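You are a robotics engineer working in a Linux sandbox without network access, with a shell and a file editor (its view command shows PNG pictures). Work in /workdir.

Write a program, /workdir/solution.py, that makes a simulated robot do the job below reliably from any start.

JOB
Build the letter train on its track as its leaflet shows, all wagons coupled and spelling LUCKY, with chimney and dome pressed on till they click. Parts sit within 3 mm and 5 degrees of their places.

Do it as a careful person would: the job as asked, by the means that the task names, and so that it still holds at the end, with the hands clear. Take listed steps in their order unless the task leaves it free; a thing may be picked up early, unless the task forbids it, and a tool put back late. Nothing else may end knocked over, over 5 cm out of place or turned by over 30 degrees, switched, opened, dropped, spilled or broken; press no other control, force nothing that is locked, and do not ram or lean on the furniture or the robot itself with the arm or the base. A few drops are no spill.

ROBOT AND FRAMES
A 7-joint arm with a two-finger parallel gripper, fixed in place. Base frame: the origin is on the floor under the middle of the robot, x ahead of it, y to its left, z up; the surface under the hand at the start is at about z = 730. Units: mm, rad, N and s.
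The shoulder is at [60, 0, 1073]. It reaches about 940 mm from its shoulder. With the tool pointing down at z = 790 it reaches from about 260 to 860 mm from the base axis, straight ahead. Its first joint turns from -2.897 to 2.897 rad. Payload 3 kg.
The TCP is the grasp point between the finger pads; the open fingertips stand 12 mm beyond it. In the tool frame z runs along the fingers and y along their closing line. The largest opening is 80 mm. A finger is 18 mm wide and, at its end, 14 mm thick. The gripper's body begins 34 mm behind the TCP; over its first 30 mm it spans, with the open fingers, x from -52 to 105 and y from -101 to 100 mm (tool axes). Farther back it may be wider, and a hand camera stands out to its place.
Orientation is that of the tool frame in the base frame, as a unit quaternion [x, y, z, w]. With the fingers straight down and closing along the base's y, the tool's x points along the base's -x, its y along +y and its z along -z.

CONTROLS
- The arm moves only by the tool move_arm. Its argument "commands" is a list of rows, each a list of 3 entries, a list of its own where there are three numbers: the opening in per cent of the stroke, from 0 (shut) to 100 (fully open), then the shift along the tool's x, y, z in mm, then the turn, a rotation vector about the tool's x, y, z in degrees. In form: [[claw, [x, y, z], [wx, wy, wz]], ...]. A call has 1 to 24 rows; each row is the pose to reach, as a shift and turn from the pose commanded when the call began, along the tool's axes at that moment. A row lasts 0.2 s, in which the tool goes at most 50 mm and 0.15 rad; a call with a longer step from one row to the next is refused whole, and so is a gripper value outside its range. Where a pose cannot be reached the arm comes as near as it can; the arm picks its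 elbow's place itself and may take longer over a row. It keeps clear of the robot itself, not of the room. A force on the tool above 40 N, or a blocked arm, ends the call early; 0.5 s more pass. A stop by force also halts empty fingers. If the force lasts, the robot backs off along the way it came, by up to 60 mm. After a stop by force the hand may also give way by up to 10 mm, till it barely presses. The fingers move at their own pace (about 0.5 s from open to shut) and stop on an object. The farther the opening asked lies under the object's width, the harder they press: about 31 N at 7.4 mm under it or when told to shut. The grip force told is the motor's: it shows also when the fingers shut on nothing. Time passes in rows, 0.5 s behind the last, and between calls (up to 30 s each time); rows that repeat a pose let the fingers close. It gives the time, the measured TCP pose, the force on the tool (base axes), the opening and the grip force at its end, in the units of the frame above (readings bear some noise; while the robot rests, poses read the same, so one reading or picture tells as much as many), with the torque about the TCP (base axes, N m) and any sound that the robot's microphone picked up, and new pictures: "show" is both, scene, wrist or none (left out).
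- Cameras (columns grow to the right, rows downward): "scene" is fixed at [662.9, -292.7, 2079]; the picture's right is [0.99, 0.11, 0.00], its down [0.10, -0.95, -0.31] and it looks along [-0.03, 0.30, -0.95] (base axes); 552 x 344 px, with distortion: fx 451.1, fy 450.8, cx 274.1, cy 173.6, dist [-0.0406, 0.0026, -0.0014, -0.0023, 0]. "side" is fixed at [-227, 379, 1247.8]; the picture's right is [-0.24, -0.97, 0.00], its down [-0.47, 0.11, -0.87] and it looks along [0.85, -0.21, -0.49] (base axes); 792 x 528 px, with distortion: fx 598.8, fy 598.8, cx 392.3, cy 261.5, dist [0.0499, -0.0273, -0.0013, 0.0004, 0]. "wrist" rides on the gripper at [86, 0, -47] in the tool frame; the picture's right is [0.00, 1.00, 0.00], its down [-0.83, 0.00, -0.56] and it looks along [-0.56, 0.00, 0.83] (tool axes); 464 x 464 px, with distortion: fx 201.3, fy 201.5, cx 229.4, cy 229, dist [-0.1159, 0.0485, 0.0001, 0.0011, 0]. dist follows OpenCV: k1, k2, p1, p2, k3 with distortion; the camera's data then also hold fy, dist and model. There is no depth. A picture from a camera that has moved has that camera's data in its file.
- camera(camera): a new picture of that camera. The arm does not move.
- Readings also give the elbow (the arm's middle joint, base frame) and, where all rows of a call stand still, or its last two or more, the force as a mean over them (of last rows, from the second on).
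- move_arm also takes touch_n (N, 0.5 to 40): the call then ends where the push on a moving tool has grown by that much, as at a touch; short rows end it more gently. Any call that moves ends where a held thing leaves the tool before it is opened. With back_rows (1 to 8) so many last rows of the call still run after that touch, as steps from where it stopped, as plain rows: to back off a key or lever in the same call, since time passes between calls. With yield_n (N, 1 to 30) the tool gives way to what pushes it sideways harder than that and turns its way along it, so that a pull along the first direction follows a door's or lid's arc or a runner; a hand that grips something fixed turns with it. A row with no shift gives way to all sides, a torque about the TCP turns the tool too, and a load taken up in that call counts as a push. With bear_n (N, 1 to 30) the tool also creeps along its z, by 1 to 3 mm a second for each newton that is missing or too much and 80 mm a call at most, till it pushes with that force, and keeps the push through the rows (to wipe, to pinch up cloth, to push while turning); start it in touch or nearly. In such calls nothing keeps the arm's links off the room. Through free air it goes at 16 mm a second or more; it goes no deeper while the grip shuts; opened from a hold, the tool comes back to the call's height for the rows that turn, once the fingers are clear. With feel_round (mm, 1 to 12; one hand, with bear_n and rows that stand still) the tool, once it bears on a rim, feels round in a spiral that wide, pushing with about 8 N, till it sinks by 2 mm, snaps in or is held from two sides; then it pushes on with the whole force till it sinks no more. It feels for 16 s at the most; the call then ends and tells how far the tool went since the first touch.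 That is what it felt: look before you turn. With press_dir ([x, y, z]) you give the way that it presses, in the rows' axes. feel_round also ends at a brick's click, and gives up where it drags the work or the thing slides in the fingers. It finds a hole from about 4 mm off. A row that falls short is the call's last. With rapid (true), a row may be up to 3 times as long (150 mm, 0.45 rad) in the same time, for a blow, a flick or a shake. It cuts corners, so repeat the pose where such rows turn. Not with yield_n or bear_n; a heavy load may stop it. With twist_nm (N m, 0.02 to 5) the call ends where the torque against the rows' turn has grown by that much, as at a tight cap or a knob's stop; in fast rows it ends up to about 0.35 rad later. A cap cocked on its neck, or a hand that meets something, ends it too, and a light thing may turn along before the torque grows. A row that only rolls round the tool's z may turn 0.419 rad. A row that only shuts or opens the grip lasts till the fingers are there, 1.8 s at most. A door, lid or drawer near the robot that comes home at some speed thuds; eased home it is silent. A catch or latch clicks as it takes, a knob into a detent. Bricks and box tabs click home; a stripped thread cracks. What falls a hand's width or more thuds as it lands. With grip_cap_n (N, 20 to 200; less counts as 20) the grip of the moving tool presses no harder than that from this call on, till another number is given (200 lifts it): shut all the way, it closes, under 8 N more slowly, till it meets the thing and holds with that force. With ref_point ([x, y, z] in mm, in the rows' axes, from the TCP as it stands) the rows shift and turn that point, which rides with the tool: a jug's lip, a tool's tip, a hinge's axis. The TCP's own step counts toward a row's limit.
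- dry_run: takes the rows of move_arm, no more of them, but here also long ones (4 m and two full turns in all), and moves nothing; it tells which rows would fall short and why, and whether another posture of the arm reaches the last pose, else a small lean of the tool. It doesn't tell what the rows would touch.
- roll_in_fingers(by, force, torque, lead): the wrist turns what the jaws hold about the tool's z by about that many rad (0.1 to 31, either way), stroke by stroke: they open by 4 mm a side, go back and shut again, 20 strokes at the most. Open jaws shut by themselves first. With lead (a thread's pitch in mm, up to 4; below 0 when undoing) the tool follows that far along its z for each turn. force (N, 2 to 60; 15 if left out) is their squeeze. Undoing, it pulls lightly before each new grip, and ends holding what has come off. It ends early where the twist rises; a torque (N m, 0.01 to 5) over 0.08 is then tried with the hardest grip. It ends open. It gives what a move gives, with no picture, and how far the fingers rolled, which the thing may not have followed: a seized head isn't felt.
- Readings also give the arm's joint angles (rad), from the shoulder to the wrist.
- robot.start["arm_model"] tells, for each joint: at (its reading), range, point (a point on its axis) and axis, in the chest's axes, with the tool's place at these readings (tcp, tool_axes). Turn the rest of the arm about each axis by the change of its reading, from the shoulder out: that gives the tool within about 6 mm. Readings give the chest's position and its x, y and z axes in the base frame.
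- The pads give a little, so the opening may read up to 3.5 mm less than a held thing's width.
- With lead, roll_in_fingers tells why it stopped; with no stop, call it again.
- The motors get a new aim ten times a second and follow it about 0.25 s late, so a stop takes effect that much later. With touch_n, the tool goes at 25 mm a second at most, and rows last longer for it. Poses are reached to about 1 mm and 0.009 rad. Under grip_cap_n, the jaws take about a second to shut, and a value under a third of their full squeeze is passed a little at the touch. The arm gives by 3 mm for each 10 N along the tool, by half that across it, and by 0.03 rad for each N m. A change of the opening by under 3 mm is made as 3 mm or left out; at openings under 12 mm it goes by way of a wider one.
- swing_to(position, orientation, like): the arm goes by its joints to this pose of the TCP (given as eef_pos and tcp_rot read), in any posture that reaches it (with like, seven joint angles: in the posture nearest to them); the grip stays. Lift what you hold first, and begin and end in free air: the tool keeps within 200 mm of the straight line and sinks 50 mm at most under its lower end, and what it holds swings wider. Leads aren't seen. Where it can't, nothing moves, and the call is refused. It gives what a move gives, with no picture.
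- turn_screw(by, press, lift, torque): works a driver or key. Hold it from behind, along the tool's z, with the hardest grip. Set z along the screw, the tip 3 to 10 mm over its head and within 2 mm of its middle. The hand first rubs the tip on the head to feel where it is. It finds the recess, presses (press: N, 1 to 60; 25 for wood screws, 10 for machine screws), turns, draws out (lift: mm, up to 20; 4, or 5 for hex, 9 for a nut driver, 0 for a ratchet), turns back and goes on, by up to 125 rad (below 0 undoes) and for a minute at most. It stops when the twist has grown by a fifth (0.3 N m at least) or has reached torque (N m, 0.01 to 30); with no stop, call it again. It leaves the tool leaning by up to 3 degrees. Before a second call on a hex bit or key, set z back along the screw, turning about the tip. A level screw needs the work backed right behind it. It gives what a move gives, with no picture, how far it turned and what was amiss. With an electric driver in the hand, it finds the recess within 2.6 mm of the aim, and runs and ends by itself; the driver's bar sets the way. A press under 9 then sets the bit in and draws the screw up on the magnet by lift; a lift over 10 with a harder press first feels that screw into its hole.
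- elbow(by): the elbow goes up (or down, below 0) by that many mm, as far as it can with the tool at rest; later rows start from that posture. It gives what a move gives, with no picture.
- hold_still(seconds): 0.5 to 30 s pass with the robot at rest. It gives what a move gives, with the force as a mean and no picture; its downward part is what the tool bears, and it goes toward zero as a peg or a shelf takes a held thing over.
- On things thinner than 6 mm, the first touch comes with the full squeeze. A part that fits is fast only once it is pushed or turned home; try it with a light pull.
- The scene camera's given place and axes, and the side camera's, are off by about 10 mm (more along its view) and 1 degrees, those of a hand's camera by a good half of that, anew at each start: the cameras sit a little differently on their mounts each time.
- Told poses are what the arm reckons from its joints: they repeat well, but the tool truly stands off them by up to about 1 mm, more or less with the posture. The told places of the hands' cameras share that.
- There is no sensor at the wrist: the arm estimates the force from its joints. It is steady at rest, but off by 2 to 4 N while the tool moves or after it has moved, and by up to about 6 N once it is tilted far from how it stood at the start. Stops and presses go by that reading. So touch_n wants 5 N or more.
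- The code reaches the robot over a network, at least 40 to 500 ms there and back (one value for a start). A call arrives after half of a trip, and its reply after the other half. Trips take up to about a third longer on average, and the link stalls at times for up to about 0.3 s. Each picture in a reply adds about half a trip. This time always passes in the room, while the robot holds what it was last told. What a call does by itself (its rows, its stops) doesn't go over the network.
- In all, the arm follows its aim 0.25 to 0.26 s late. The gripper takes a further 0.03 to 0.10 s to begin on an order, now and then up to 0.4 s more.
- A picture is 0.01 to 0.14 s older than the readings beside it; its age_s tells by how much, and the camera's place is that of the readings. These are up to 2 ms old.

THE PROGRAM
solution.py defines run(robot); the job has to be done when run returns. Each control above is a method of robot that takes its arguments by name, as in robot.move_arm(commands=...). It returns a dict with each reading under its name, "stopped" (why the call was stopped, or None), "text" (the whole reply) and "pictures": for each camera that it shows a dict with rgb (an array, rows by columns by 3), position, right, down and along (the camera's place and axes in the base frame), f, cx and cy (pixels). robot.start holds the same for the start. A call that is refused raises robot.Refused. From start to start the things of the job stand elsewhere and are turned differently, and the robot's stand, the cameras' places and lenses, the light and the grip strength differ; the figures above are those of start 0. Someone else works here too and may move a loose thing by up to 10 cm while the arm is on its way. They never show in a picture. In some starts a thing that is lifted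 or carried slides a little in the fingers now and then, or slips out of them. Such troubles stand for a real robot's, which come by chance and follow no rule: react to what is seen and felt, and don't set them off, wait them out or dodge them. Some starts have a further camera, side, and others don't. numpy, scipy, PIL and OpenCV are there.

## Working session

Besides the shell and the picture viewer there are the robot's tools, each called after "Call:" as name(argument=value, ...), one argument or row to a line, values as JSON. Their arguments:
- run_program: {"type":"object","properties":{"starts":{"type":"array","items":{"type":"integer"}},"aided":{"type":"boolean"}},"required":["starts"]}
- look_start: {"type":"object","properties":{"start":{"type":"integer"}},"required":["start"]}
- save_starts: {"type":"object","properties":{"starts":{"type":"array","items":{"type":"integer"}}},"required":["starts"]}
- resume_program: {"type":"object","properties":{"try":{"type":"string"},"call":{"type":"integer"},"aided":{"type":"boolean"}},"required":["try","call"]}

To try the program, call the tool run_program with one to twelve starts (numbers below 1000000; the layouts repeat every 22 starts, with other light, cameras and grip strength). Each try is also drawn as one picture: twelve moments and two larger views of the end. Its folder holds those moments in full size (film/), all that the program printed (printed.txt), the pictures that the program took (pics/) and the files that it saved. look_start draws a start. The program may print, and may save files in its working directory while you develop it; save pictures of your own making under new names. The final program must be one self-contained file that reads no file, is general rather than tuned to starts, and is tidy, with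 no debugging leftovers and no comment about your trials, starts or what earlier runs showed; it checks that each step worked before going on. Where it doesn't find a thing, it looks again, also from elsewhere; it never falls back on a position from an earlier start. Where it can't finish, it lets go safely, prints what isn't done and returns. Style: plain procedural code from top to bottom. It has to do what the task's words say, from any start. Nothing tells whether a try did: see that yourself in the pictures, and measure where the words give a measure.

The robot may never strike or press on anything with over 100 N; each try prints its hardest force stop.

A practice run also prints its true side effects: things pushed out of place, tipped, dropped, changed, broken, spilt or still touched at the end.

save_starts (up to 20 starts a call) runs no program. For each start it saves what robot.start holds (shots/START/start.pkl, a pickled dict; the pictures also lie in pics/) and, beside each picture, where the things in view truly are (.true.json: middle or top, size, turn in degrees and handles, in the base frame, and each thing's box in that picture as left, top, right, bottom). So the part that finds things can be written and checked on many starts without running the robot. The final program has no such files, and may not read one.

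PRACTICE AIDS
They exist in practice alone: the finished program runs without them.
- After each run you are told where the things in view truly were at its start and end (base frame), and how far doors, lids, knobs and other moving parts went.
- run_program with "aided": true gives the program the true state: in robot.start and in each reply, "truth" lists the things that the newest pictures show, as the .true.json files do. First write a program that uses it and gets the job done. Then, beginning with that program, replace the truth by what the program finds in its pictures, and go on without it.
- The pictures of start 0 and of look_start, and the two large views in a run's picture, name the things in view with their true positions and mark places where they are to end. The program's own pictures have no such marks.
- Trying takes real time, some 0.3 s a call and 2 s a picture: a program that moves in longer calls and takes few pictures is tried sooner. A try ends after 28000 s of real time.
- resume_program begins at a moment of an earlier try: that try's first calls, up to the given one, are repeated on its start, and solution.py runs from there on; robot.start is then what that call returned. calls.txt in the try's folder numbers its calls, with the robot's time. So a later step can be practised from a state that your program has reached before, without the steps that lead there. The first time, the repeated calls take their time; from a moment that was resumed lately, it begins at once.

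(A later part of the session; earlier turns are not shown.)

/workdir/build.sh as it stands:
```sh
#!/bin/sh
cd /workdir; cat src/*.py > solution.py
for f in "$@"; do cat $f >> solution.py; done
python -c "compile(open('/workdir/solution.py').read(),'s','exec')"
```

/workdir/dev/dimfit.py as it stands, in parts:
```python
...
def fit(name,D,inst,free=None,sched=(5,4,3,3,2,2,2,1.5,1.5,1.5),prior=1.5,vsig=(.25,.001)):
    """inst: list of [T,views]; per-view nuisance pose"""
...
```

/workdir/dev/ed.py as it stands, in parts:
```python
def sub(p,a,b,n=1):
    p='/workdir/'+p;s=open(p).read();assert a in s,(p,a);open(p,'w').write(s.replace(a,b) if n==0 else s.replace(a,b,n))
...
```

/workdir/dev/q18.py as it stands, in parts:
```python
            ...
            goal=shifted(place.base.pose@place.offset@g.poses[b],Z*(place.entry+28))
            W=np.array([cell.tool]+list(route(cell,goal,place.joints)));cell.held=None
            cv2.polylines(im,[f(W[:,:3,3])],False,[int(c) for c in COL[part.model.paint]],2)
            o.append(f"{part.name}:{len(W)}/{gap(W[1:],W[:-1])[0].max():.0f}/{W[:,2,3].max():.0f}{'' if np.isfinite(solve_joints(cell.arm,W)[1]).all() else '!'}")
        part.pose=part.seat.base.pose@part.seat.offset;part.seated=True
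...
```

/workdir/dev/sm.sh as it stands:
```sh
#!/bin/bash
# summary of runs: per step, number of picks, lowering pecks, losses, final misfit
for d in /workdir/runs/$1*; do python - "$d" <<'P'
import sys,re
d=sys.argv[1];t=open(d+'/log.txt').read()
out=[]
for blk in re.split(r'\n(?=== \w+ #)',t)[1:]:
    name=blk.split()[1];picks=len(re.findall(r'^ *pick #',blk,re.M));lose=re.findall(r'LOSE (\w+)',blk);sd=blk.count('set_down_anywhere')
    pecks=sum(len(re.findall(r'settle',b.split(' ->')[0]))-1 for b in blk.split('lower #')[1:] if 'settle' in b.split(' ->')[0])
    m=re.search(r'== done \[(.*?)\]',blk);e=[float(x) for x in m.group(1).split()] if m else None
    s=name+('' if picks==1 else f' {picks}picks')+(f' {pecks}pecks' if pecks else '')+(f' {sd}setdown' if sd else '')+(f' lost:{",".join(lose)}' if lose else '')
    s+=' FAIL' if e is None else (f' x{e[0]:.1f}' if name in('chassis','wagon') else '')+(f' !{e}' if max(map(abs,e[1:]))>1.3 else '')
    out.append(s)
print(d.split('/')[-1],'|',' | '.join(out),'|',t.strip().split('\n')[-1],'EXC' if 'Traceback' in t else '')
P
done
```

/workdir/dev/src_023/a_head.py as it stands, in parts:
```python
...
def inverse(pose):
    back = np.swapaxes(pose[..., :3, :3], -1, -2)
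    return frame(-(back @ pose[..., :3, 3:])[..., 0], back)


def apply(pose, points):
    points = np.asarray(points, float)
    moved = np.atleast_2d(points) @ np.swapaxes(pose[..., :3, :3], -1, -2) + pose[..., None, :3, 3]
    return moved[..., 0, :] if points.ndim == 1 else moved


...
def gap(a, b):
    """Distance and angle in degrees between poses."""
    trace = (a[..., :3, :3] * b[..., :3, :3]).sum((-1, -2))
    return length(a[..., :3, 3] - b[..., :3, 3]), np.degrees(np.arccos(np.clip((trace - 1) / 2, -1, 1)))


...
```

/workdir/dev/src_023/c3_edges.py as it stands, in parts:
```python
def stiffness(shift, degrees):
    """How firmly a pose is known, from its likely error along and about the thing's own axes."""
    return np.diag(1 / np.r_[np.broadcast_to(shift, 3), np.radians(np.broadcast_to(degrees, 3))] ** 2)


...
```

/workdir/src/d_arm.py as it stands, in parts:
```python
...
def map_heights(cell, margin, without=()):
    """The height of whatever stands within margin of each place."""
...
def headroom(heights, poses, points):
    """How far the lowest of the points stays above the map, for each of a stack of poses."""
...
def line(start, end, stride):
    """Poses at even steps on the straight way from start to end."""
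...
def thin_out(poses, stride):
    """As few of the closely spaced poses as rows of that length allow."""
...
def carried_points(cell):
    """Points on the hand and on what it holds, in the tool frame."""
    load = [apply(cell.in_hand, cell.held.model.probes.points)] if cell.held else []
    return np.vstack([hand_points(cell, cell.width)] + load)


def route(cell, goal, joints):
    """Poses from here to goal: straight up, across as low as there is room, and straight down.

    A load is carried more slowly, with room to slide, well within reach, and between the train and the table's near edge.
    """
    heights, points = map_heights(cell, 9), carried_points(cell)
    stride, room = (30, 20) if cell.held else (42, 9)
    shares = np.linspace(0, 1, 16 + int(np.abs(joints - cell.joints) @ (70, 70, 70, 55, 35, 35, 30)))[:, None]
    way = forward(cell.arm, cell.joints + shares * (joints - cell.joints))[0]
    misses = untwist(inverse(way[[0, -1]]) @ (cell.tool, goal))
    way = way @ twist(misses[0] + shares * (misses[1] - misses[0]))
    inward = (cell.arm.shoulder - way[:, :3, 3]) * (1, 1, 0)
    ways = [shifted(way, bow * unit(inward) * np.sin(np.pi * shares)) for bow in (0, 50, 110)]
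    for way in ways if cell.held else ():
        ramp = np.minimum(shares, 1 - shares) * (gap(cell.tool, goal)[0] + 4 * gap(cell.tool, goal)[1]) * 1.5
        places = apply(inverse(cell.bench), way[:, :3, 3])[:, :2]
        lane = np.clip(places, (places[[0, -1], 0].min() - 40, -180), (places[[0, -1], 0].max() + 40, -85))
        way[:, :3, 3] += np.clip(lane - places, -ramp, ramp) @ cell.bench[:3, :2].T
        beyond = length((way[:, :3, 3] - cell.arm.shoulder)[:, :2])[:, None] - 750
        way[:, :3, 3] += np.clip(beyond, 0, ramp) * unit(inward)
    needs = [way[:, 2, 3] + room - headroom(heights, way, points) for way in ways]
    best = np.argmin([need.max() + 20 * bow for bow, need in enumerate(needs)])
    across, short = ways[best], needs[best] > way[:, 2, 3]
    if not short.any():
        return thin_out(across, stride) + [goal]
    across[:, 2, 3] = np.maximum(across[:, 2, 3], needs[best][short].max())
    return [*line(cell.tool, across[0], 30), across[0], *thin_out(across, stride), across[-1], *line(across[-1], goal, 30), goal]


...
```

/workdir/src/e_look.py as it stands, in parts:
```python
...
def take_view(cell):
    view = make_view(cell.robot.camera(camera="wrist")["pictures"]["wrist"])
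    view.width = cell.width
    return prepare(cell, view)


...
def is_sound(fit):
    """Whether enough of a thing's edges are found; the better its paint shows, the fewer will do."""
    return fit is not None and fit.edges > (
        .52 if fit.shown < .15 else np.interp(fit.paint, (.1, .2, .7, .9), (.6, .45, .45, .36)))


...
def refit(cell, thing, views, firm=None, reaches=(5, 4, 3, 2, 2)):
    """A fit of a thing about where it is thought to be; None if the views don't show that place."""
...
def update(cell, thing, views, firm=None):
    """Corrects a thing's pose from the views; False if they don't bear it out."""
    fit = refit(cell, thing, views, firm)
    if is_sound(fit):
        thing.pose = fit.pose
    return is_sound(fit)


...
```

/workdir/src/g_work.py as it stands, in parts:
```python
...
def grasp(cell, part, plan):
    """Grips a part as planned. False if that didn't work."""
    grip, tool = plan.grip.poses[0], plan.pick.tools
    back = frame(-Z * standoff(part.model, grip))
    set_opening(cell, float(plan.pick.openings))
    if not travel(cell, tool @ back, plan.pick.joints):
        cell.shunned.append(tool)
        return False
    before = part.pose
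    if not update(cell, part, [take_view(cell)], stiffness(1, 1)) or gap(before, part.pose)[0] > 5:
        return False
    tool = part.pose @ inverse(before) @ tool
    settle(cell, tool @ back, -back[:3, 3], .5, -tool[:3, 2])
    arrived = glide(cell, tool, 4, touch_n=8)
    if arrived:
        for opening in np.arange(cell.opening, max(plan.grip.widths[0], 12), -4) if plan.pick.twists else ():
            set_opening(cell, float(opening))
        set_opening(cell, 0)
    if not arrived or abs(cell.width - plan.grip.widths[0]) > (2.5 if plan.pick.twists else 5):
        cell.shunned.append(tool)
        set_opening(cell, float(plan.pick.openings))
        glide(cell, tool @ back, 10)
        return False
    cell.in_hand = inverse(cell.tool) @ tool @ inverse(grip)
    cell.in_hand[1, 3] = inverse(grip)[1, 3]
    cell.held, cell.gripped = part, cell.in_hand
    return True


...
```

```bash
cd /workdir; cp solution.py dev/sol_030.py; dev/sm.sh 030 | cut -c1-420; awk '/^== chassis/{f=1} f' runs/030_start350/log.txt | cut -c1-220 | head -50
```

```text
030_start331 | chassis x0.6 | wagon x0.4 | wagon x-0.3 | wagon 2picks lost:wagon x0.1 | wagon x0.1 | wagon x-0.1 | boiler | cab | roof | chimney 14picks FAIL | chimney 14picks FAIL | chimney 14picks FAIL | chimney | dome | L | U | C | K | Y | END t3344 real 3561 cpu 590 rss 362 
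030_start332 | chassis x0.1 | wagon x-0.4 | wagon x0.4 | wagon x0.2 | wagon x0.0 | wagon 1pecks x0.0 | boiler | cab | roof | chimney | dome | L | U | C 3picks | K | Y | END t1506 real 2092 cpu 244 rss 362 
030_start333 | chassis x-0.6 | wagon x0.4 | wagon x-0.8 | wagon x0.1 | wagon x-1.5 | wagon 2picks 2pecks x-0.7 | boiler | cab | roof | chimney | dome | L | U | C | K | Y 2picks | END t1658 real 2269 cpu 267 rss 364 
030_start336 | chassis x-0.4 | wagon 2pecks x-1.3 | wagon x-1.1 | wagon x-1.1 | wagon x-0.0 | wagon 2picks x-0.1 | boiler | cab | roof | chimney | dome | L | U | C | K | Y 2picks | END t1722 real 2239 cpu 225 rss 361 
030_start338 | chassis x-0.9 | wagon x-1.1 | wagon 1pecks x-0.8 | wagon x0.1 | wagon lost:wagon x0.5 | wagon 2picks x-0.2 | boiler 1pecks | cab | roof | chimney | dome 2picks | L | U | C | K | Y 4picks | END t1836 real 2550 cpu 336 rss 362 
030_start343 | chassis x-0.1 | wagon x-1.3 | wagon x0.6 | wagon x-0.4 | wagon x-1.0 | wagon 2picks x-0.1 | boiler | cab | roof | chimney | dome | L | U | C | K | Y 3picks | END t1844 real 2454 cpu 299 rss 367 
030_start344 | chassis x-0.4 | wagon x-0.4 | wagon lost:wagon x-0.4 | wagon x-0.5 | wagon x0.1 | wagon x0.1 | boiler | cab | roof | chimney | dome | L | U | C | K | Y | END t1395 real 1964 cpu 242 rss 362 
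030_start346 | chassis lost:chassis x-1.1 | wagon x-0.8 | wagon x-0.3 | wagon x-0.0 | wagon x-0.9 | wagon 2picks lost:wagon x-0.5 | boiler | cab | roof | chimney | dome | L 2picks | U 5picks lost:U,U | C | K | Y | END t1866 real 2488 cpu 280 rss 364 
030_start347 | chassis x0.0 | wagon x0.3 | wagon x0.4 | wagon x-0.6 | wagon x-1.2 | wagon x-0.3 | boiler | cab | roof 2picks lost:roof | chimney | dome | L | U | C 3picks lost:C | K | Y 4picks | END t2007 real 2642 cpu 329 rss 367 
030_start348 | chassis x-0.3 | wagon x-0.5 | wagon x1.1 | wagon x-0.2 | wagon x-0.3 | wagon 2picks x0.4 | boiler 2picks | cab | roof | chimney | dome 3picks | L | U | C 2picks lost:C | K | Y | END t1681 real 2301 cpu 258 rss 365 
030_start349 | chassis x-0.5 | wagon x0.4 | wagon x0.5 | wagon x0.3 | wagon x0.1 | wagon x0.6 | boiler | cab | roof | chimney | dome | L | U | C 3picks | K | Y | END t1425 real 2009 cpu 229 rss 365 
030_start350 | chassis lost:chassis FAIL | chassis 0picks FAIL | chassis 0picks FAIL | chassis 0picks FAIL | END t1068 real 1622 cpu 142 rss 363 
== chassis #36 t78 real 429
  examine chassis #36
    refit chassis pic18x3 m872 p0.96 s1.03 e0.90 [-0.06 -0.5  -0.08] [-0.4 -0.1 -0.1]
   -> True [126.8 406.1 751.6] up [ 0.   -0.43  0.9 ] [-0.07 -0.51 -0.07] [-0.4 -0.1 -0.1]
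  plan chassis cost 4.5 y[ 0. -1.  0.] z[-0.26  0.   -0.97] at[-1.   0.  25.5] w45.4 o54 tw0 lean 28 q[ 1.45  0.37 -0.03  2.56 -1.62  0.44 -2.53] places 1 5.5s
  pick #43
    refit chassis pic19x1 m640 p0.86 s0.78 e0.89 [-0.94 -0.19  0.1 ] [0.1 0.2 0. ]
    settle 1 [-0.14 -0.07  0.05] 0.17
    #49 t146 move_arm z761.8 F[-0.3 -0.6  1.4] w54.1  
   -> True width 45.1 for 45.4
    refit chassis pic20x1 m210 p0.54 s0.53 e0.52 [ 0.1  -0.9  -0.24] [-0.2  0.   0.6]
  in hand True [-0.16 -0.84 -0.2 ] [0.3 0.  0.5]
  place track [-181.    0.   18.] up[-0. -0.  1.] lean 15 q[ 0.77  0.74  0.01  1.81  0.44  0.64 -1.91]
  lower #52
    #53 t153 move_arm z847.3 F[ 1.7 -0.7 -0.3] w0.0 stopped in row 4: the held thing left the tool; the commande 
    LOSE chassis
    travel False [377.7 173.2] q [ 0.77  0.74  0.01  1.81  0.44  0.64 -1.91] now [ 1.07  0.07  0.36  2.69 -1.29  0.49 -2.9 ]
   -> False empty
  look_for #53
    #54 t154 move_arm z847.3 F[ 1.6 -0.7  0.1] w80.0  heard: thud
    search chassis None 
    #62 t170 swing_to z989.7 F[-0.6 -0.3  0.3] w80.0  
    search chassis m-19 p0.21 s0.08 e0.10 (array([105., 308., 792.]), array([ 0.96, -0.09,  0.27]))
    #74 t197 swing_to z990.1 F[ 1.7 -0.6  0.6] w80.0  
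    search chassis None 
    travel True [0.6 0.5] q [ 1.51  0.73 -0.    1.41 -0.    1.04 -3.2 ] now [ 0.92  0.94  0.86  1.36 -0.72  1.2  -2.85]
    search chassis None 
    search chassis None 
    search chassis m-7 p-0.80 s0.05 e0.53 (array([821., 380., 854.]), array([-0.12,  0.99, -0.06]))
    #100 t254 swing_to z989.4 F[ 0.5 -1.3  0.9] w80.0  
    search chassis None 
    search chassis None 
    search chassis None 
    search chassis None 
    search chassis None 
    search chassis None 
   -> False
== FAILED
review #132
  find_track #132
   -> True
  track moved [ 0.38 -0.09 -0.05] [ 0.  0. -0.] at [-21.36  14.39  -0.24] [ 0.1  0.1 -0.2]
REVIEW chassis NO  | wagon NO [ 109.7 -283.5   -8.2] | wagon NO [ 121.6 -221.6   -0.6] | wagon NO [ 146.1 -239.4   -0.4] | wagon NO [ 181.8 -230.    -0.4] | wagon NO [132.4 -44.3 -17.5] | boiler NO  | cab NO  | roof NO [
== chassis #156 t375 real 764
  look_for #156
    travel True [0.9 0.3] q [ 1.31  0.07  0.    2.44  0.03  0.66 -2.64] now [ 0.42  0.12  0.88  2.44 -0.13  0.67 -2.52]
    travel True [0.2 0.2] q [ 1.41 -0.15  0.    2.63  0.03  0.89  0.08] now [ 0.52 -0.24  0.91  2.62  0.27  0.92 -0.11]
    #162 t390 swing_to z1000.2 F[ 0.   0.7 -0.4] w80.0  
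    #163 t392 swing_to z990.2 F[-2.4  1.7  1.9] w80.0  
    search chassis None 
```

View /workdir/runs/030_start350/film.png

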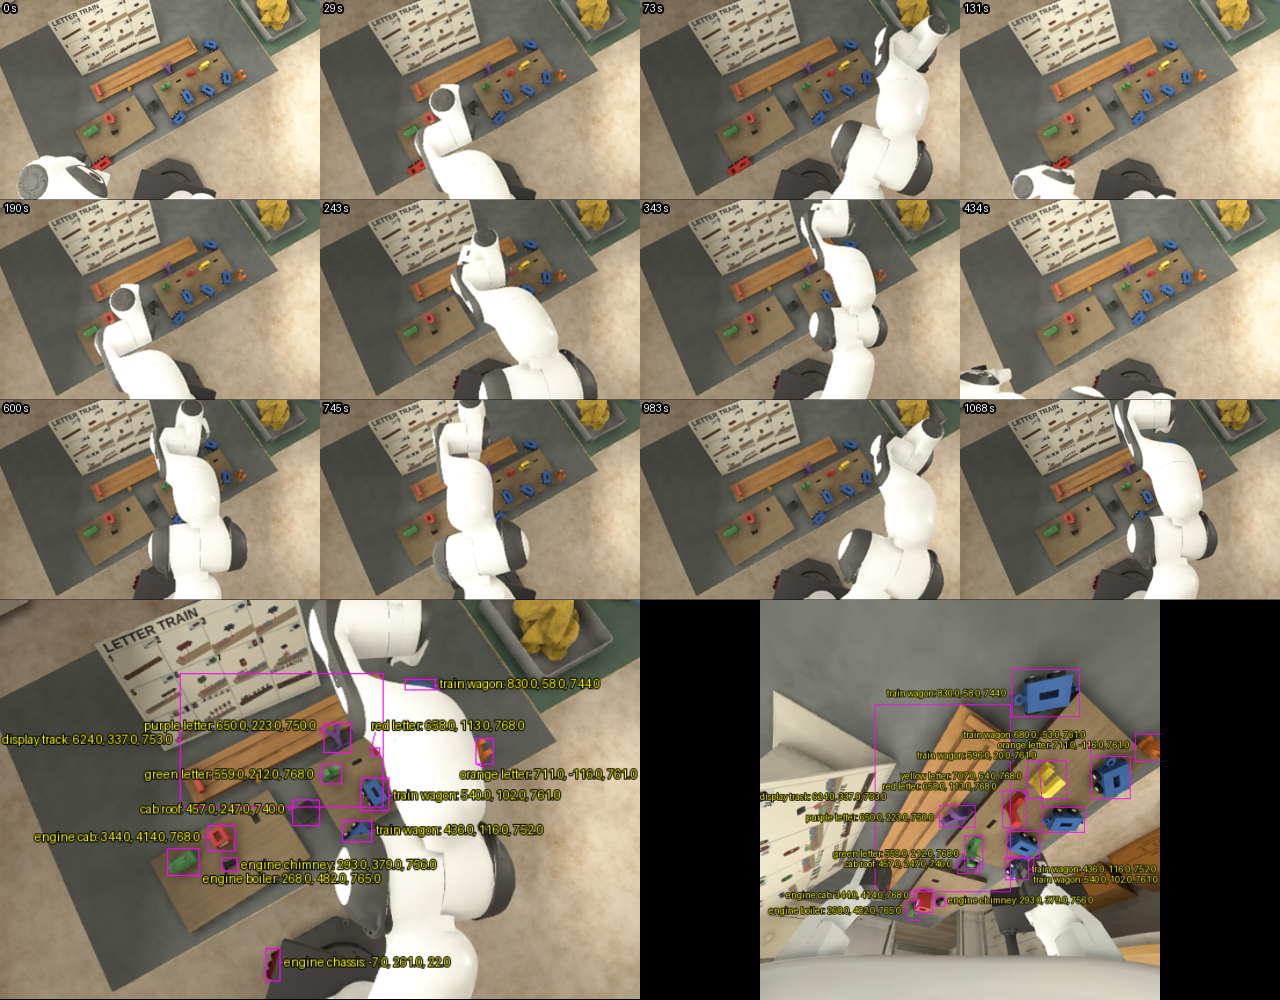

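```bash
cd /workdir && awk '/^== chimney/{f=1} f' runs/030_start331/log.txt | cut -c1-200 | head -42; echo ...; awk '/^== chimney/{n++} n==4' runs/030_start331/log.txt | cut -c1-200 | head -16
```

```text
== chimney #354 t893 real 1301
  examine chimney #354
    refit chimney pic118x3 m82 p1.00 s1.02 e0.49 [-0.02  0.37  0.47] [-0.6  0.4 20.2]
   -> True [275.4 607.  738.5] up [0.2  0.97 0.14] [-0.02  0.37  0.47] [-0.6  0.4 20.2]
  plan chimney cost 9.8 y[0. 1. 0.] z[ 0.71  0.   -0.71] at[-10.6   0.   15.2] w14.8 o27 tw0 lean 36 q[ 1.35  1.07 -0.01  1.23 -0.39  1.38 -0.52] places 241 11.4s
  pick #360
    refit chimney pic119x1 m50 p1.00 s0.96 e0.27 [-0.36 -0.81  0.21] [ 0.1 -0.2 -0.2]
   -> False width 26.6 for 14.8
  examine chimney #363
    refit chimney pic122x3 m75 p0.99 s0.96 e0.48 [0.2  0.17 0.13] [ 0.5 -0.1 11.1]
   -> True [275.2 607.  738.7] up [0.25 0.96 0.13] [0.23 0.27 0.13] [ 0.6 -0.1  2.7]
  plan chimney cost 9.8 y[0. 1. 0.] z[ 0.71  0.   -0.71] at[-10.6   0.   15.2] w14.8 o27 tw0 lean 37 q[ 1.35  1.08 -0.01  1.21 -0.4   1.4  -0.52] places 241 9.8s
  pick #371
    refit chimney pic123x1 m46 p1.00 s0.96 e0.24 [-0.61 -0.79  0.07] [ 0.1  0.  -0.1]
   -> False width 26.6 for 14.8
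  examine chimney #375
    refit chimney pic126x3 m82 p0.99 s0.98 e0.51 [-0.24 -0.53  0.2 ] [ -0.6  -0.1 -18.5]
   -> True [275.2 607.3 738.3] up [-0.07  0.99  0.14] [-0.24 -0.53  0.2 ] [ -0.6  -0.1 -18.5]
  plan chimney cost 9.8 y[0. 1. 0.] z[ 0.71  0.   -0.71] at[-11.3   0.   15.9] w14.5 o27 tw0 lean 36 q[ 1.35  1.07 -0.01  1.22 -0.39  1.39 -0.52] places 241 10.1s
  pick #383
    refit chimney pic127x1 m49 p1.00 s0.93 e0.28 [ 0.24 -0.86  0.02] [ 0.2 -0.4  0. ]
   -> False width 27.0 for 14.5
  examine chimney #387
    refit chimney pic130x3 m74 p0.98 s0.97 e0.46 [-0.03  0.06 -0.02] [ 0.1 -0.  12.5]
   -> True [275.2 607.2 738.3] up [0.1  0.98 0.14] [ 0.1   0.05 -0.01] [ 0.  -0.2 10. ]
  plan chimney cost 9.8 y[0. 1. 0.] z[ 0.71  0.   -0.71] at[-11.3   0.   15.9] w14.5 o27 tw0 lean 36 q[ 1.35  1.07 -0.01  1.22 -0.39  1.39 -0.51] places 241 10.4s
  pick #395
    refit chimney pic131x1 m49 p1.00 s0.97 e0.26 [-0.56 -0.82 -0.11] [ 0.1 -0.2  0. ]
   -> False width 26.6 for 14.5
  examine chimney #398
    refit chimney pic134x3 m79 p0.99 s0.96 e0.50 [ 0.02  0.49 -0.09] [0.5 0.1 5.6]
   -> True [275.2 607.1 738.7] up [ 0.8  -0.59  0.13] [ 0.04  0.53 -0.09] [  0.5  -0.4 120.5]
  plan chimney cost 9.8 y[0. 1. 0.] z[ 0.71  0.   -0.71] at[-10.6   0.   15.2] w14.8 o27 tw0 lean 37 q[ 1.35  1.08 -0.01  1.21 -0.4   1.4  -0.52] places 241 11.0s
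  pick #406
    refit chimney pic135x1 m50 p1.00 s0.92 e0.29 [-0.65  0.71 -0.01] [-0.4  0.1 -0.1]
   -> False width 26.6 for 14.8
  examine chimney #409
    refit chimney pic138x3 m75 p0.97 s0.96 e0.47 [-0.5   0.24 -0.07] [ 0.4  0.9 17.4]
   -> True [275.3 607.1 738.5] up [ 0.26 -0.95  0.15] [-0.25  0.28 -0.09] [ 0.5  0.5 38.5]
  plan chimney cost 9.8 y[0. 1. 0.] z[ 0.71  0.   -0.71] at[-10.6   0.   15.2] w14.8 o27 tw0 lean 36 q[ 1.35  1.07 -0.01  1.22 -0.39  1.38 -0.51] places 241 9.5s
  pick #417
    refit chimney pic139x1 m49 p1.00 s0.95 e0.27 [-0.1   0.98  0.21] [-0.2  0.1 -0. ]
...
== chimney #891 t2572 real 2843
  examine chimney #891
    refit chimney pic322x3 m81 p1.00 s1.02 e0.48 [ 0.22  0.1  -0.04] [-0.1 -0.4  7.3]
   -> True [275.3 606.8 738.5] up [-0.99  0.02  0.15] [ 0.22  0.1  -0.04] [-0.1 -0.4  7.3]
  plan chimney cost 9.8 y[0. 1. 0.] z[-0.97  0.   -0.26] at[13.1  0.  11.8] w13.4 o25 tw0 lean 16 q[ 1.27  0.76 -0.02  1.86 -0.55  0.49 -3.39] places 241 10.8s
  pick #897
    refit chimney pic323x1 m96 p0.84 s0.80 e0.78 [-0.88 -0.26  0.83] [-0.6  0.5  0. ]
    settle 1 [ 0.01 -0.16  0.03] 0.24
    #902 t2623 move_arm z751.7 F[-1.   0.8  0. ] w25.2  
   -> True width 13.3 for 13.4
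    refit chimney pic324x1 m49 p0.85 s0.62 e0.60 [-0.    0.09  0.04] [-0.3 -0.3 -0. ]
  in hand True [-0.13 -0.13 -0.03] [-0.   0.3 -0.3]
  place boiler [-18.  -0.  41.] up[-0. -0.  1.] lean 74 q[ 1.26  1.06 -0.04  1.3  -1.39  1.33 -0.81]
  lower #905
      refit chimney pic325x1 m35 p0.80 s0.20 e0.73 [-0.38  0.08  0.16] [-0.2  0.1 -0.1]
    in hand True [-0.1   0.02 -0.28] [ 0.  -0.4  0. ]
```

```bash
cd /workdir && for r in 346:U 347:Y 338:Y 349:C; do echo "-- $r"; awk "/^== ${r#*:} /{f=1;next} /^== /{f=0} f" runs/030_start${r%:*}/log.txt | grep -E "plan|place|-> (True|False) (width|empty)|LOSE|left the|search|-> False|examine|-> True \[.*up" | cut -c1-150 | head -34; done
```

```text
-- 346:U
  examine U #655
   -> True [867.4  88.9 761.1] up [0. 0. 1.] [ 0.46 -0.09  0.2 ] [-0.2  0.1  0.1]
  plan U cost 2.0 y[1. 0. 0.] z[ 0.   -0.26 -0.97] at[ 0.   0.4 30.5] w39.8 o49 tw0 lean 15 q[ 0.11  1.16 -0.    1.09 -0.04  0.63  0.12] places 1 3.4s
   -> True width 40.0 for 39.8
  place wagon [-0.  0. 28.] up[0. 0. 1.] lean 16 q[ 0.8   0.89  0.    1.47  0.01  0.5  -0.03]
    #674 t1343 move_arm z822.3 F[-1.7  1.8  0.3] w0.0 stopped in row 10: the held thing left the tool; the command 
    LOSE U
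   -> False empty
    search U m71 p0.86 s0.50 e0.30 (array([786., 235., 760.]), array([-0.75,  0.08,  0.65]))
    examine U #681
     -> True [782.7 231.2 768.8] up [-1.   -0.   -0.06] [ 9.65 -0.76 47.45] [166.8  -5.6 -56.5]
  examine U #687
   -> True [782.7 231.3 768.6] up [ 1.    0.   -0.06] [ 0.23 -0.02  0.14] [ -0.    0.1 179.9]
  plan U cost 11.7 y[0. 1. 0.] z[1. 0. 0.] at[-3.   0.   3.3] w18.0 o27 tw0 lean 3 q[ 0.3   1.06 -0.    1.18 -0.07  0.93 -0.97] places 151 6.1s
   -> True width 18.0 for 18.0
  place engine board [105. -82.  40.] up[-1.  -0.  -0.1] lean 3 q[0.84 0.51 0.   2.24 0.08 0.44 0.51]
  examine U #714
   -> True [426.7 397.2 768.5] up [ 1.    0.   -0.06] [-0.03  0.2   0.62] [  0.2  -0.2 179.4]
  plan U cost 6.7 y[0. 1. 0.] z[ 0.5   0.   -0.87] at[-15.2   0.   27.6] w13.7 o23 tw0 lean 63 q[0.66 1.11 0.01 1.17 0.38 1.91 0.33] places 1 3.9s
   -> True width 13.9 for 13.7
  place wagon [ 0.  0. 28.] up[0. 0. 1.] lean 29 q[ 0.67  1.17  0.01  0.92  0.54  1.19 -1.97]
    #735 t1459 move_arm z837.2 F[ 2.   0.4 -0.3] w0.0 stopped in row 6: the held thing left the tool; the commande 
    LOSE U
   -> False empty
    search U m286 p0.69 s0.56 e0.79 (array([538., 391., 751.]), array([ 1.  , -0.  , -0.06]))
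  examine U #742
   -> True [538.3 390.6 751.6] up [-1.    0.   -0.06] [ 0.18  0.09 -0.09] [   0.1    0.3 -180. ]
  plan U cost 12.0 y[0. 1. 0.] z[1. 0. 0.] at[-3.   0.  15.3] w13.7 o27 tw0 lean 3 q[0.68 0.72 0.   1.89 0.05 0.59 0.41] places 151 5.2s
   -> True width 13.9 for 13.7
  place engine board [105. -82.  40.] up[-1.  -0.  -0.1] lean 3 q[0.83 0.53 0.   2.21 0.08 0.46 0.5 ]
  examine U #766
   -> True [426.6 397.1 768.6] up [-1.   -0.   -0.06] [-0.07 -0.03  0.74] [0.1 0.2 0.1]
  plan U cost 6.7 y[0. 1. 0.] z[ 0.5   0.   -0.87] at[-15.2   0.   27.6] w13.7 o23 tw0 lean 63 q[0.66 1.12 0.01 1.16 0.38 1.91 0.33] places 1 0.9s
   -> True width 13.9 for 13.7
-- 347:Y
  examine Y #707
   -> True [364.6 595.  768.9] up [-0.  0.  1.] [0.09 0.09 0.19] [ 0.   0.  -0.1]
  plan Y cost 1.8 y[ 0. -1.  0.] z[ 0.  0. -1.] at[ 0.   0.  34.3] w13.7 o23 tw0 lean 0 q[ 1.1   0.77  0.    1.71  0.    0.66 -2.04] places 1 2.9s
   -> True width 14.0 for 13.7
  place wagon [ 0.  0. 28.] up[-0. -0.  1.] lean 0 q[ 1.72  0.97  0.    1.25  0.    0.92 -1.41]
  examine Y #734
   -> True [-52.3 743.3 798.1] up [-0.  0.  1.] [ 0.02 -0.14 -0.21] [-0.2  0.2  0.4]
-- 338:Y
  examine Y #687
   -> True [395.3 561.4 768.2] up [ 0. -0.  1.] [-0.18  0.1  -0.03] [ 0.  -0.2  0.1]
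  plan Y cost 1.6 y[0. 1. 0.] z[ 0.  0. -1.] at[ 0.   0.  22.3] w13.7 o23 tw0 lean 0 q[ 1.03  0.77  0.    1.77  0.    0.61 -2.13] places 1 2.1s
   -> True width 13.9 for 13.7
  place wagon [ 0.  0. 28.] up[0. 0. 1.] lean 0 q[1.69 0.87 0.   1.48 0.   0.79 1.62]
  examine Y #717
   -> True [-24.5 708.6 797.5] up [-0.  0.  1.] [-0.07 -0.22 -0.19] [ 0.3  0.3 -0.3]
-- 349:C
  examine C #514
   -> True [815.9  49.5 737.9] up [-0.   -1.   -0.04] [ 0.07 -0.49 -0.24] [-0.4  0.4  0. ]
  plan C cost 19.2 y[-1.  0.  0.] z[0. 1. 0.] at[ 0.  -7.   3.3] w46.0 o55 tw0 lean 2 q[ 0.06  1.09 -0.    1.21 -0.02  0.88 -0.49] places 295 4.8s
   -> True width 45.2 for 46.0
  place letter board [129. -68.  26.] up[ 0. -1. -0.] lean 2 q[-0.11  0.58  0.    2.16  0.02  0.45  0.16]
  examine C #540
   -> True [623.4 -62.8 754.7] up [-0.01 -1.   -0.04] [0.35 0.16 0.44] [ 0.5  0.  -0.1]
  plan C cost 13.0 y[1. 0. 0.] z[ 0.    0.87 -0.5 ] at[ 0.  -8.5 44.7] w38.0 o47 tw0 lean 32 q[-0.14  0.9   0.    1.48  0.08  1.32 -3.04] places 295 6
   -> True width 37.4 for 38.0
  place letter board [-0. 51. 17.] up[-0. -0.  1.] lean 59 q[ 0.37  1.1  -0.01  1.15 -0.35  1.88 -0.33]
  examine C #569
   -> True [599.4 118.1 768.4] up [0. 0. 1.] [-0.45 -0.23 -0.08] [-0.1  0.1  0. ]
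  plan C cost 2.1 y[ 0. -1.  0.] z[ 0.  0. -1.] at[ 0.   0.  50.3] w13.7 o23 tw0 lean 0 q[0.22 0.49 0.   2.2  0.01 0.46 1.02] places 1 0.9s
   -> True width 13.5 for 13.7
  place wagon [ 0.  0. 28.] up[-0.  0.  1.] lean 0 q[ 0.55  0.53  0.    2.02  0.01  0.59 -1.79]
  examine C #599
   -> True [573.9 316.7 797.4] up [0. 0. 1.] [-0.21  0.   -0.01] [-0.1  0.1  0.6]
```

```bash
cd /workdir && grep -n "update(" src/*.py && grep -n "def judge" -A22 src/c4_find.py && python - <<'E'
import sys; sys.path.insert(0,'dev')
from ed import *
sub('src/g_work.py','''    before = part.pose
    if not update(cell, part, [take_view(cell)], stiffness(1, 1)) or gap(before, part.pose)[0] > 5:
        return False
    tool = part.pose @ inverse(before) @ tool
''','''    fit = refit(cell, part, [take_view(cell)], stiffness(1, 1))
    if fit is None or gap(part.pose, fit.pose)[0] > 5 or not is_sound(fit) and (fit.paint < .85 or fit.edges < .15):
        cell.shunned.append(tool)
        return False
    if is_sound(fit):
        tool, part.pose = fit.pose @ inverse(part.pose) @ tool, fit.pose
''')
sub('src/d_arm.py','''    across[:, 2, 3] = np.maximum(across[:, 2, 3], needs[best][short].max())
    return [*line(cell.tool, across[0], 30), across[0], *thin_out(across, stride), across[-1], *line(across[-1], goal, 30), goal]
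''','''    distances, angles = gap(across[:-1], across[1:])
    covered = np.r_[0, np.cumsum(distances + angles)]
    dips = slope * np.maximum(np.abs(covered[:, None] - covered[short]) - 25, 0)
    across[:, 2, 3] = np.maximum(across[:, 2, 3], (needs[best][short] - dips).max(1))
    across = np.vstack([across[:1], *(line(one, other, 10) for one, other in zip(across, across[1:]))])
    return [*line(cell.tool, across[0], 30), across[0], *thin_out(across, stride), across[-1], *line(across[-1], goal, 30), goal]
''')
sub('src/d_arm.py','''    stride, room = (30, 20) if cell.held else (42, 9)''','''    stride, room, slope = (30, 20, 1.5) if cell.held else (42, 9, 0)''')
sub('src/d_arm.py','''    A load is carried more slowly, with room to slide, well within reach, and between the train and the table's near edge.
''','''    A load goes more slowly and with room to slide, but is raised only where it must be. It is kept well within reach,
    in the lane between the train and the table's near edge.
''')
E
sed -n '/^def route/,/^def turn_joints/p' src/d_arm.py
```

```text
src/e_look.py:85:def update(cell, thing, views, firm=None):
src/g_work.py:68:    if not update(cell, part, [take_view(cell)], stiffness(1, 1)) or gap(before, part.pose)[0] > 5:
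src/i_job.py:57:            update(cell, seat.base, views, hold_of(seat.base))
134:def judge(model, pose, views, others, evidence):
135-    """How well a pose explains the pictures: a merit to compare poses by, and the shares of paint and edges found."""
136-    area = rate(model, pose[None], evidence)[0]
137-    shown = rate(model, pose[None], [Bag(view=item.view, maps=np.abs(item.maps), offsets=item.offsets) for item in evidence])[0]
138-    gain, edges = edge_support(model, pose, views, others)
139-    scale = sum(view.focal[0] / length(apply(pose, model.middle) - view.pose[:3, 3]) for view in views)
140-    return Bag(pose=pose, merit=area / 8 + gain / scale, paint=area / max(shown, 1), edges=edges, gain=gain,
141-               shown=shown / model.aspects.areas.mean())
142-
143-
144-def best_fit(model, poses, views, others, evidence, **options):
145-    fits = [judge(model, refine(model, pose, views, others, **options), views, others, evidence) for pose in poses]
146-    return max(fits, key=lambda fit: fit.merit)
147-
148-
149-def polish(model, fit, views, others, evidence):
150-    """Where the paint fits but the edges don't, as beside a shadow, tries many poses close by."""
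151-    random = np.random.default_rng(0)
152-    for _ in range(4):
153-        if fit.edges > .6 or fit.paint < .4:
154-            break
155-        flips = frame(rotation=[np.eye(3), turn(Z, 90), turn(X, 180), turn(X + Y, 180)])[random.integers(4, size=12)]
156-        steps = twist(random.normal(size=(12, 6)) * (2, 2, 2, .2, .2, .2)) @ flips
def route(cell, goal, joints):
    """Poses from here to goal: straight up, across as low as there is room, and straight down.

    A load goes more slowly and with room to slide, but is raised only where it must be. It is kept well within reach,
    in the lane between the train and the table's near edge.
    """
    heights, points = map_heights(cell, 9), carried_points(cell)
    stride, room, slope = (30, 20, 1.5) if cell.held else (42, 9, 0)
    shares = np.linspace(0, 1, 16 + int(np.abs(joints - cell.joints) @ (70, 70, 70, 55, 35, 35, 30)))[:, None]
    way = forward(cell.arm, cell.joints + shares * (joints - cell.joints))[0]
    misses = untwist(inverse(way[[0, -1]]) @ (cell.tool, goal))
    way = way @ twist(misses[0] + shares * (misses[1] - misses[0]))
    inward = (cell.arm.shoulder - way[:, :3, 3]) * (1, 1, 0)
    ways = [shifted(way, bow * unit(inward) * np.sin(np.pi * shares)) for bow in (0, 50, 110)]
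    for way in ways if cell.held else ():
        ramp = np.minimum(shares, 1 - shares) * (gap(cell.tool, goal)[0] + 4 * gap(cell.tool, goal)[1]) * 1.5
        places = apply(inverse(cell.bench), way[:, :3, 3])[:, :2]
        lane = np.clip(places, (places[[0, -1], 0].min() - 40, -180), (places[[0, -1], 0].max() + 40, -85))
        way[:, :3, 3] += np.clip(lane - places, -ramp, ramp) @ cell.bench[:3, :2].T
        beyond = length((way[:, :3, 3] - cell.arm.shoulder)[:, :2])[:, None] - 750
        way[:, :3, 3] += np.clip(beyond, 0, ramp) * unit(inward)
    needs = [way[:, 2, 3] + room - headroom(heights, way, points) for way in ways]
    best = np.argmin([need.max() + 20 * bow for bow, need in enumerate(needs)])
    across, short = ways[best], needs[best] > way[:, 2, 3]
    if not short.any():
        return thin_out(across, stride) + [goal]
    distances, angles = gap(across[:-1], across[1:])
    covered = np.r_[0, np.cumsum(distances + angles)]
    dips = slope * np.maximum(np.abs(covered[:, None] - covered[short]) - 25, 0)
    across[:, 2, 3] = np.maximum(across[:, 2, 3], (needs[best][short] - dips).max(1))
    across = np.vstack([across[:1], *(line(one, other, 10) for one, other in zip(across, across[1:]))])
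    return [*line(cell.tool, across[0], 30), across[0], *thin_out(across, stride), across[-1], *line(across[-1], goal, 30), goal]


def turn_joints(cell, joints):
```

```bash
cd /workdir/dev && python - <<'E'
s=open('q18.py').read()
s=s.replace(";cell.held=None\n",";Dn=np.vstack([line(a,b,4) for a,b in zip(W,W[1:])]);cl=headroom(map_heights(cell,4),Dn[len(Dn)//8:-len(Dn)//8],carried_points(cell)).min();cell.held=None\n            if k==0: print(np.c_[apply(inverse(cell.bench),W[:9,:3,3])].round().tolist())\n")
s=s.replace("{W[:,2,3].max():.0f}","{gap(W[1:],W[:-1])[1].max():.0f}/{W[:,2,3].max():.0f}/c{cl:.0f}")
open('q18.py','w').write(s)
E
python q18.py 20 16 9 3 | cut -c1-420
```

```text
[[-403.0, -298.0, 57.0], [-403.0, -298.0, 67.0], [-403.0, -298.0, 67.0], [-402.0, -272.0, 68.0], [-401.0, -246.0, 68.0], [-400.0, -220.0, 73.0], [-399.0, -202.0, 89.0], [-396.0, -180.0, 97.0], [-393.0, -180.0, 97.0]]
20 chassis:49/29/5/849/c20 wagon:23/30/5/836/c20 wagon:27/30/5/836/c20 wagon:33/29/5/836/c20 wagon:41/29/5/844/c20 wagon:18/30/5/841/c22 boiler:15/30/1/836/c20 cab:50/27/4/855/c20 roof:24/27/5/878/c20 chimney:33/29/5/862/c24 L:19/30/0/844/c21 U:28/30/5/868/c20 C:16/29/0/864/c20 K:13/30/0/838/c20
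[[-225.0, -305.0, 56.0], [-225.0, -305.0, 67.0], [-225.0, -305.0, 67.0], [-225.0, -276.0, 68.0], [-225.0, -247.0, 69.0], [-225.0, -223.0, 77.0], [-225.0, -207.0, 97.0], [-220.0, -180.0, 105.0], [-210.0, -161.0, 122.0]]
16 chassis:23/30/5/852/c21 wagon:27/30/5/836/c20 wagon:26/28/5/836/c20 wagon:26/30/5/836/c20 wagon:31/29/5/836/c20 wagon:24/30/5/818/c20 boiler:11/29/1/837/c23 cab:11/30/1/855/c21 roof:44/24/5/879/c20 chimney:42/30/5/869/c20 dome:26/30/5/874/c20 L:41/30/5/863/c20 U:27/30/3/844/c20 C:22/30/1/860/c20 K:11/30/1/838/c21 Y:45/30/5/846/c20
[[-155.0, -204.0, 66.0], [-155.0, -204.0, 66.0], [-155.0, -204.0, 66.0], [-155.0, -180.0, 71.0], [-155.0, -180.0, 78.0], [-155.0, -178.0, 88.0], [-156.0, -170.0, 100.0], [-156.0, -161.0, 105.0], [-156.0, -153.0, 111.0]]
9 chassis:36/28/5/843/c20 wagon:27/29/5/836/c20 wagon:28/28/5/836/c20 wagon:26/29/5/836/c20 wagon:18/30/5/844/c20 boiler:14/30/0/849/c25 cab:12/30/0/867/c21 roof:46/25/5/880/c24 chimney:33/29/5/862/c20 dome:45/29/5/873/c27 L:21/30/0/840/c20 C:67/19/5/862/c20 K:12/30/0/838/c25 Y:12/30/0/836/c20
[[-343.0, -231.0, 61.0], [-343.0, -231.0, 61.0], [-343.0, -231.0, 61.0], [-343.0, -214.0, 84.0], [-342.0, -189.0, 100.0], [-341.0, -180.0, 100.0], [-340.0, -180.0, 100.0], [-339.0, -180.0, 100.0], [-338.0, -180.0, 100.0]]
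3 chassis:54/29/5/838/c20 wagon:28/29/5/835/c20 wagon:27/30/2/836/c20 wagon:28/30/5/846/c20 wagon:29/29/5/860/c20 boiler:14/30/1/841/c21 cab:13/30/2/854/c20 roof:13/30/1/878/c21 chimney:36/30/5/863/c20 dome:27/27/5/873/c28 L:44/28/5/872/c28 U:79/29/5/865/c20! C:17/30/0/863/c21 K:12/30/0/837/c21 Y:42/28/5/846/c22
```

View /tmp/v.png

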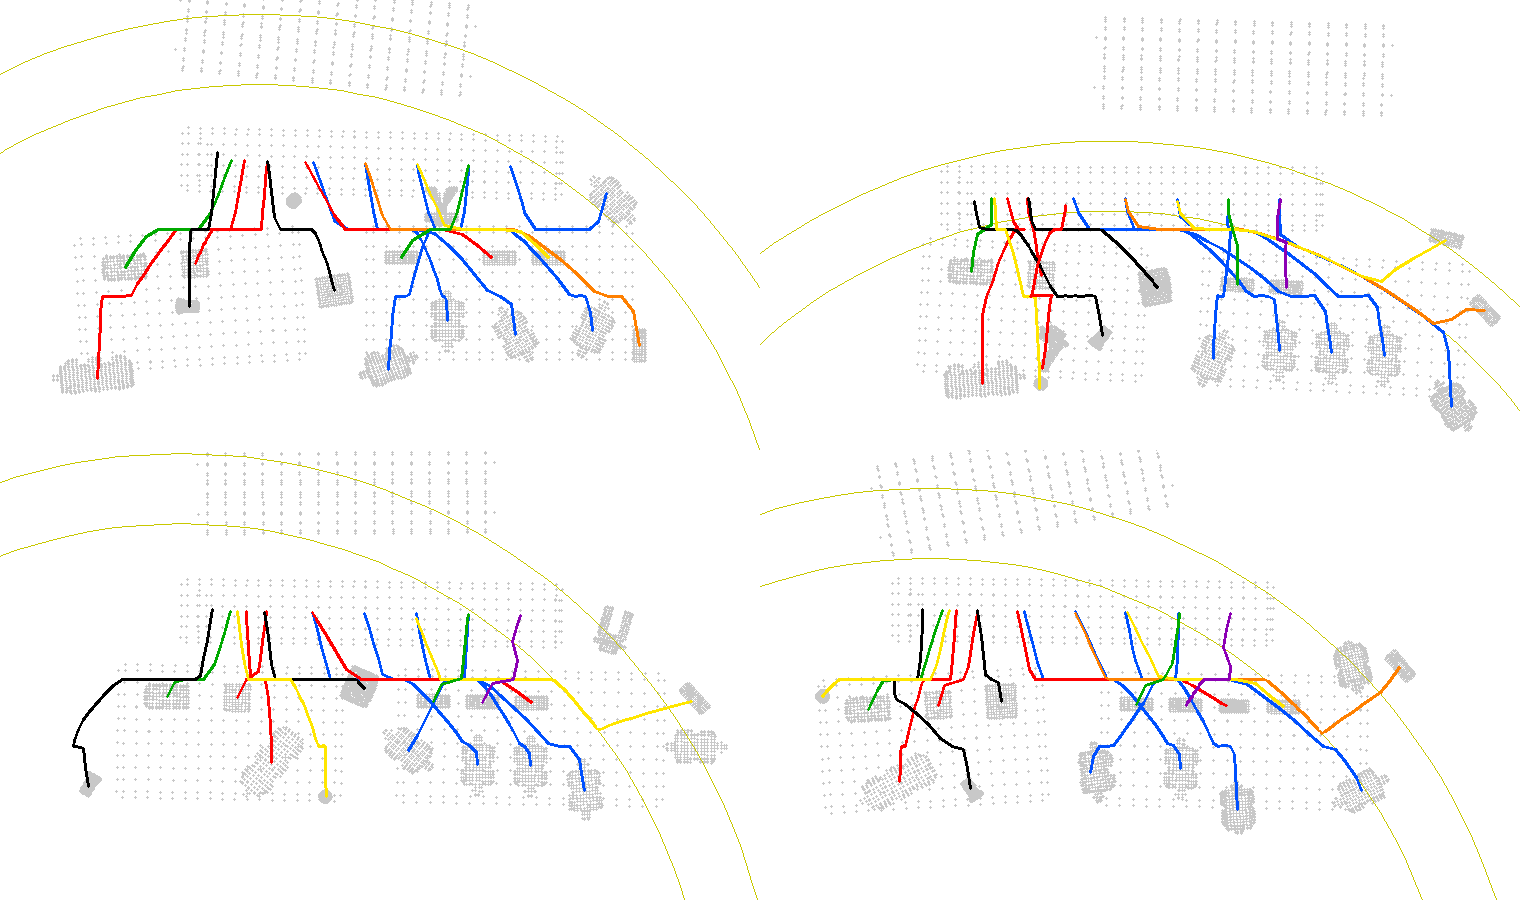

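```bash
cd /workdir && ./build.sh dev/z_dev.py && ls runs/030_start331
```

```text
calls.txt
cell.pkl
film
film.png
log.txt
pics
printed.txt
shots.pkl
solution.py
```

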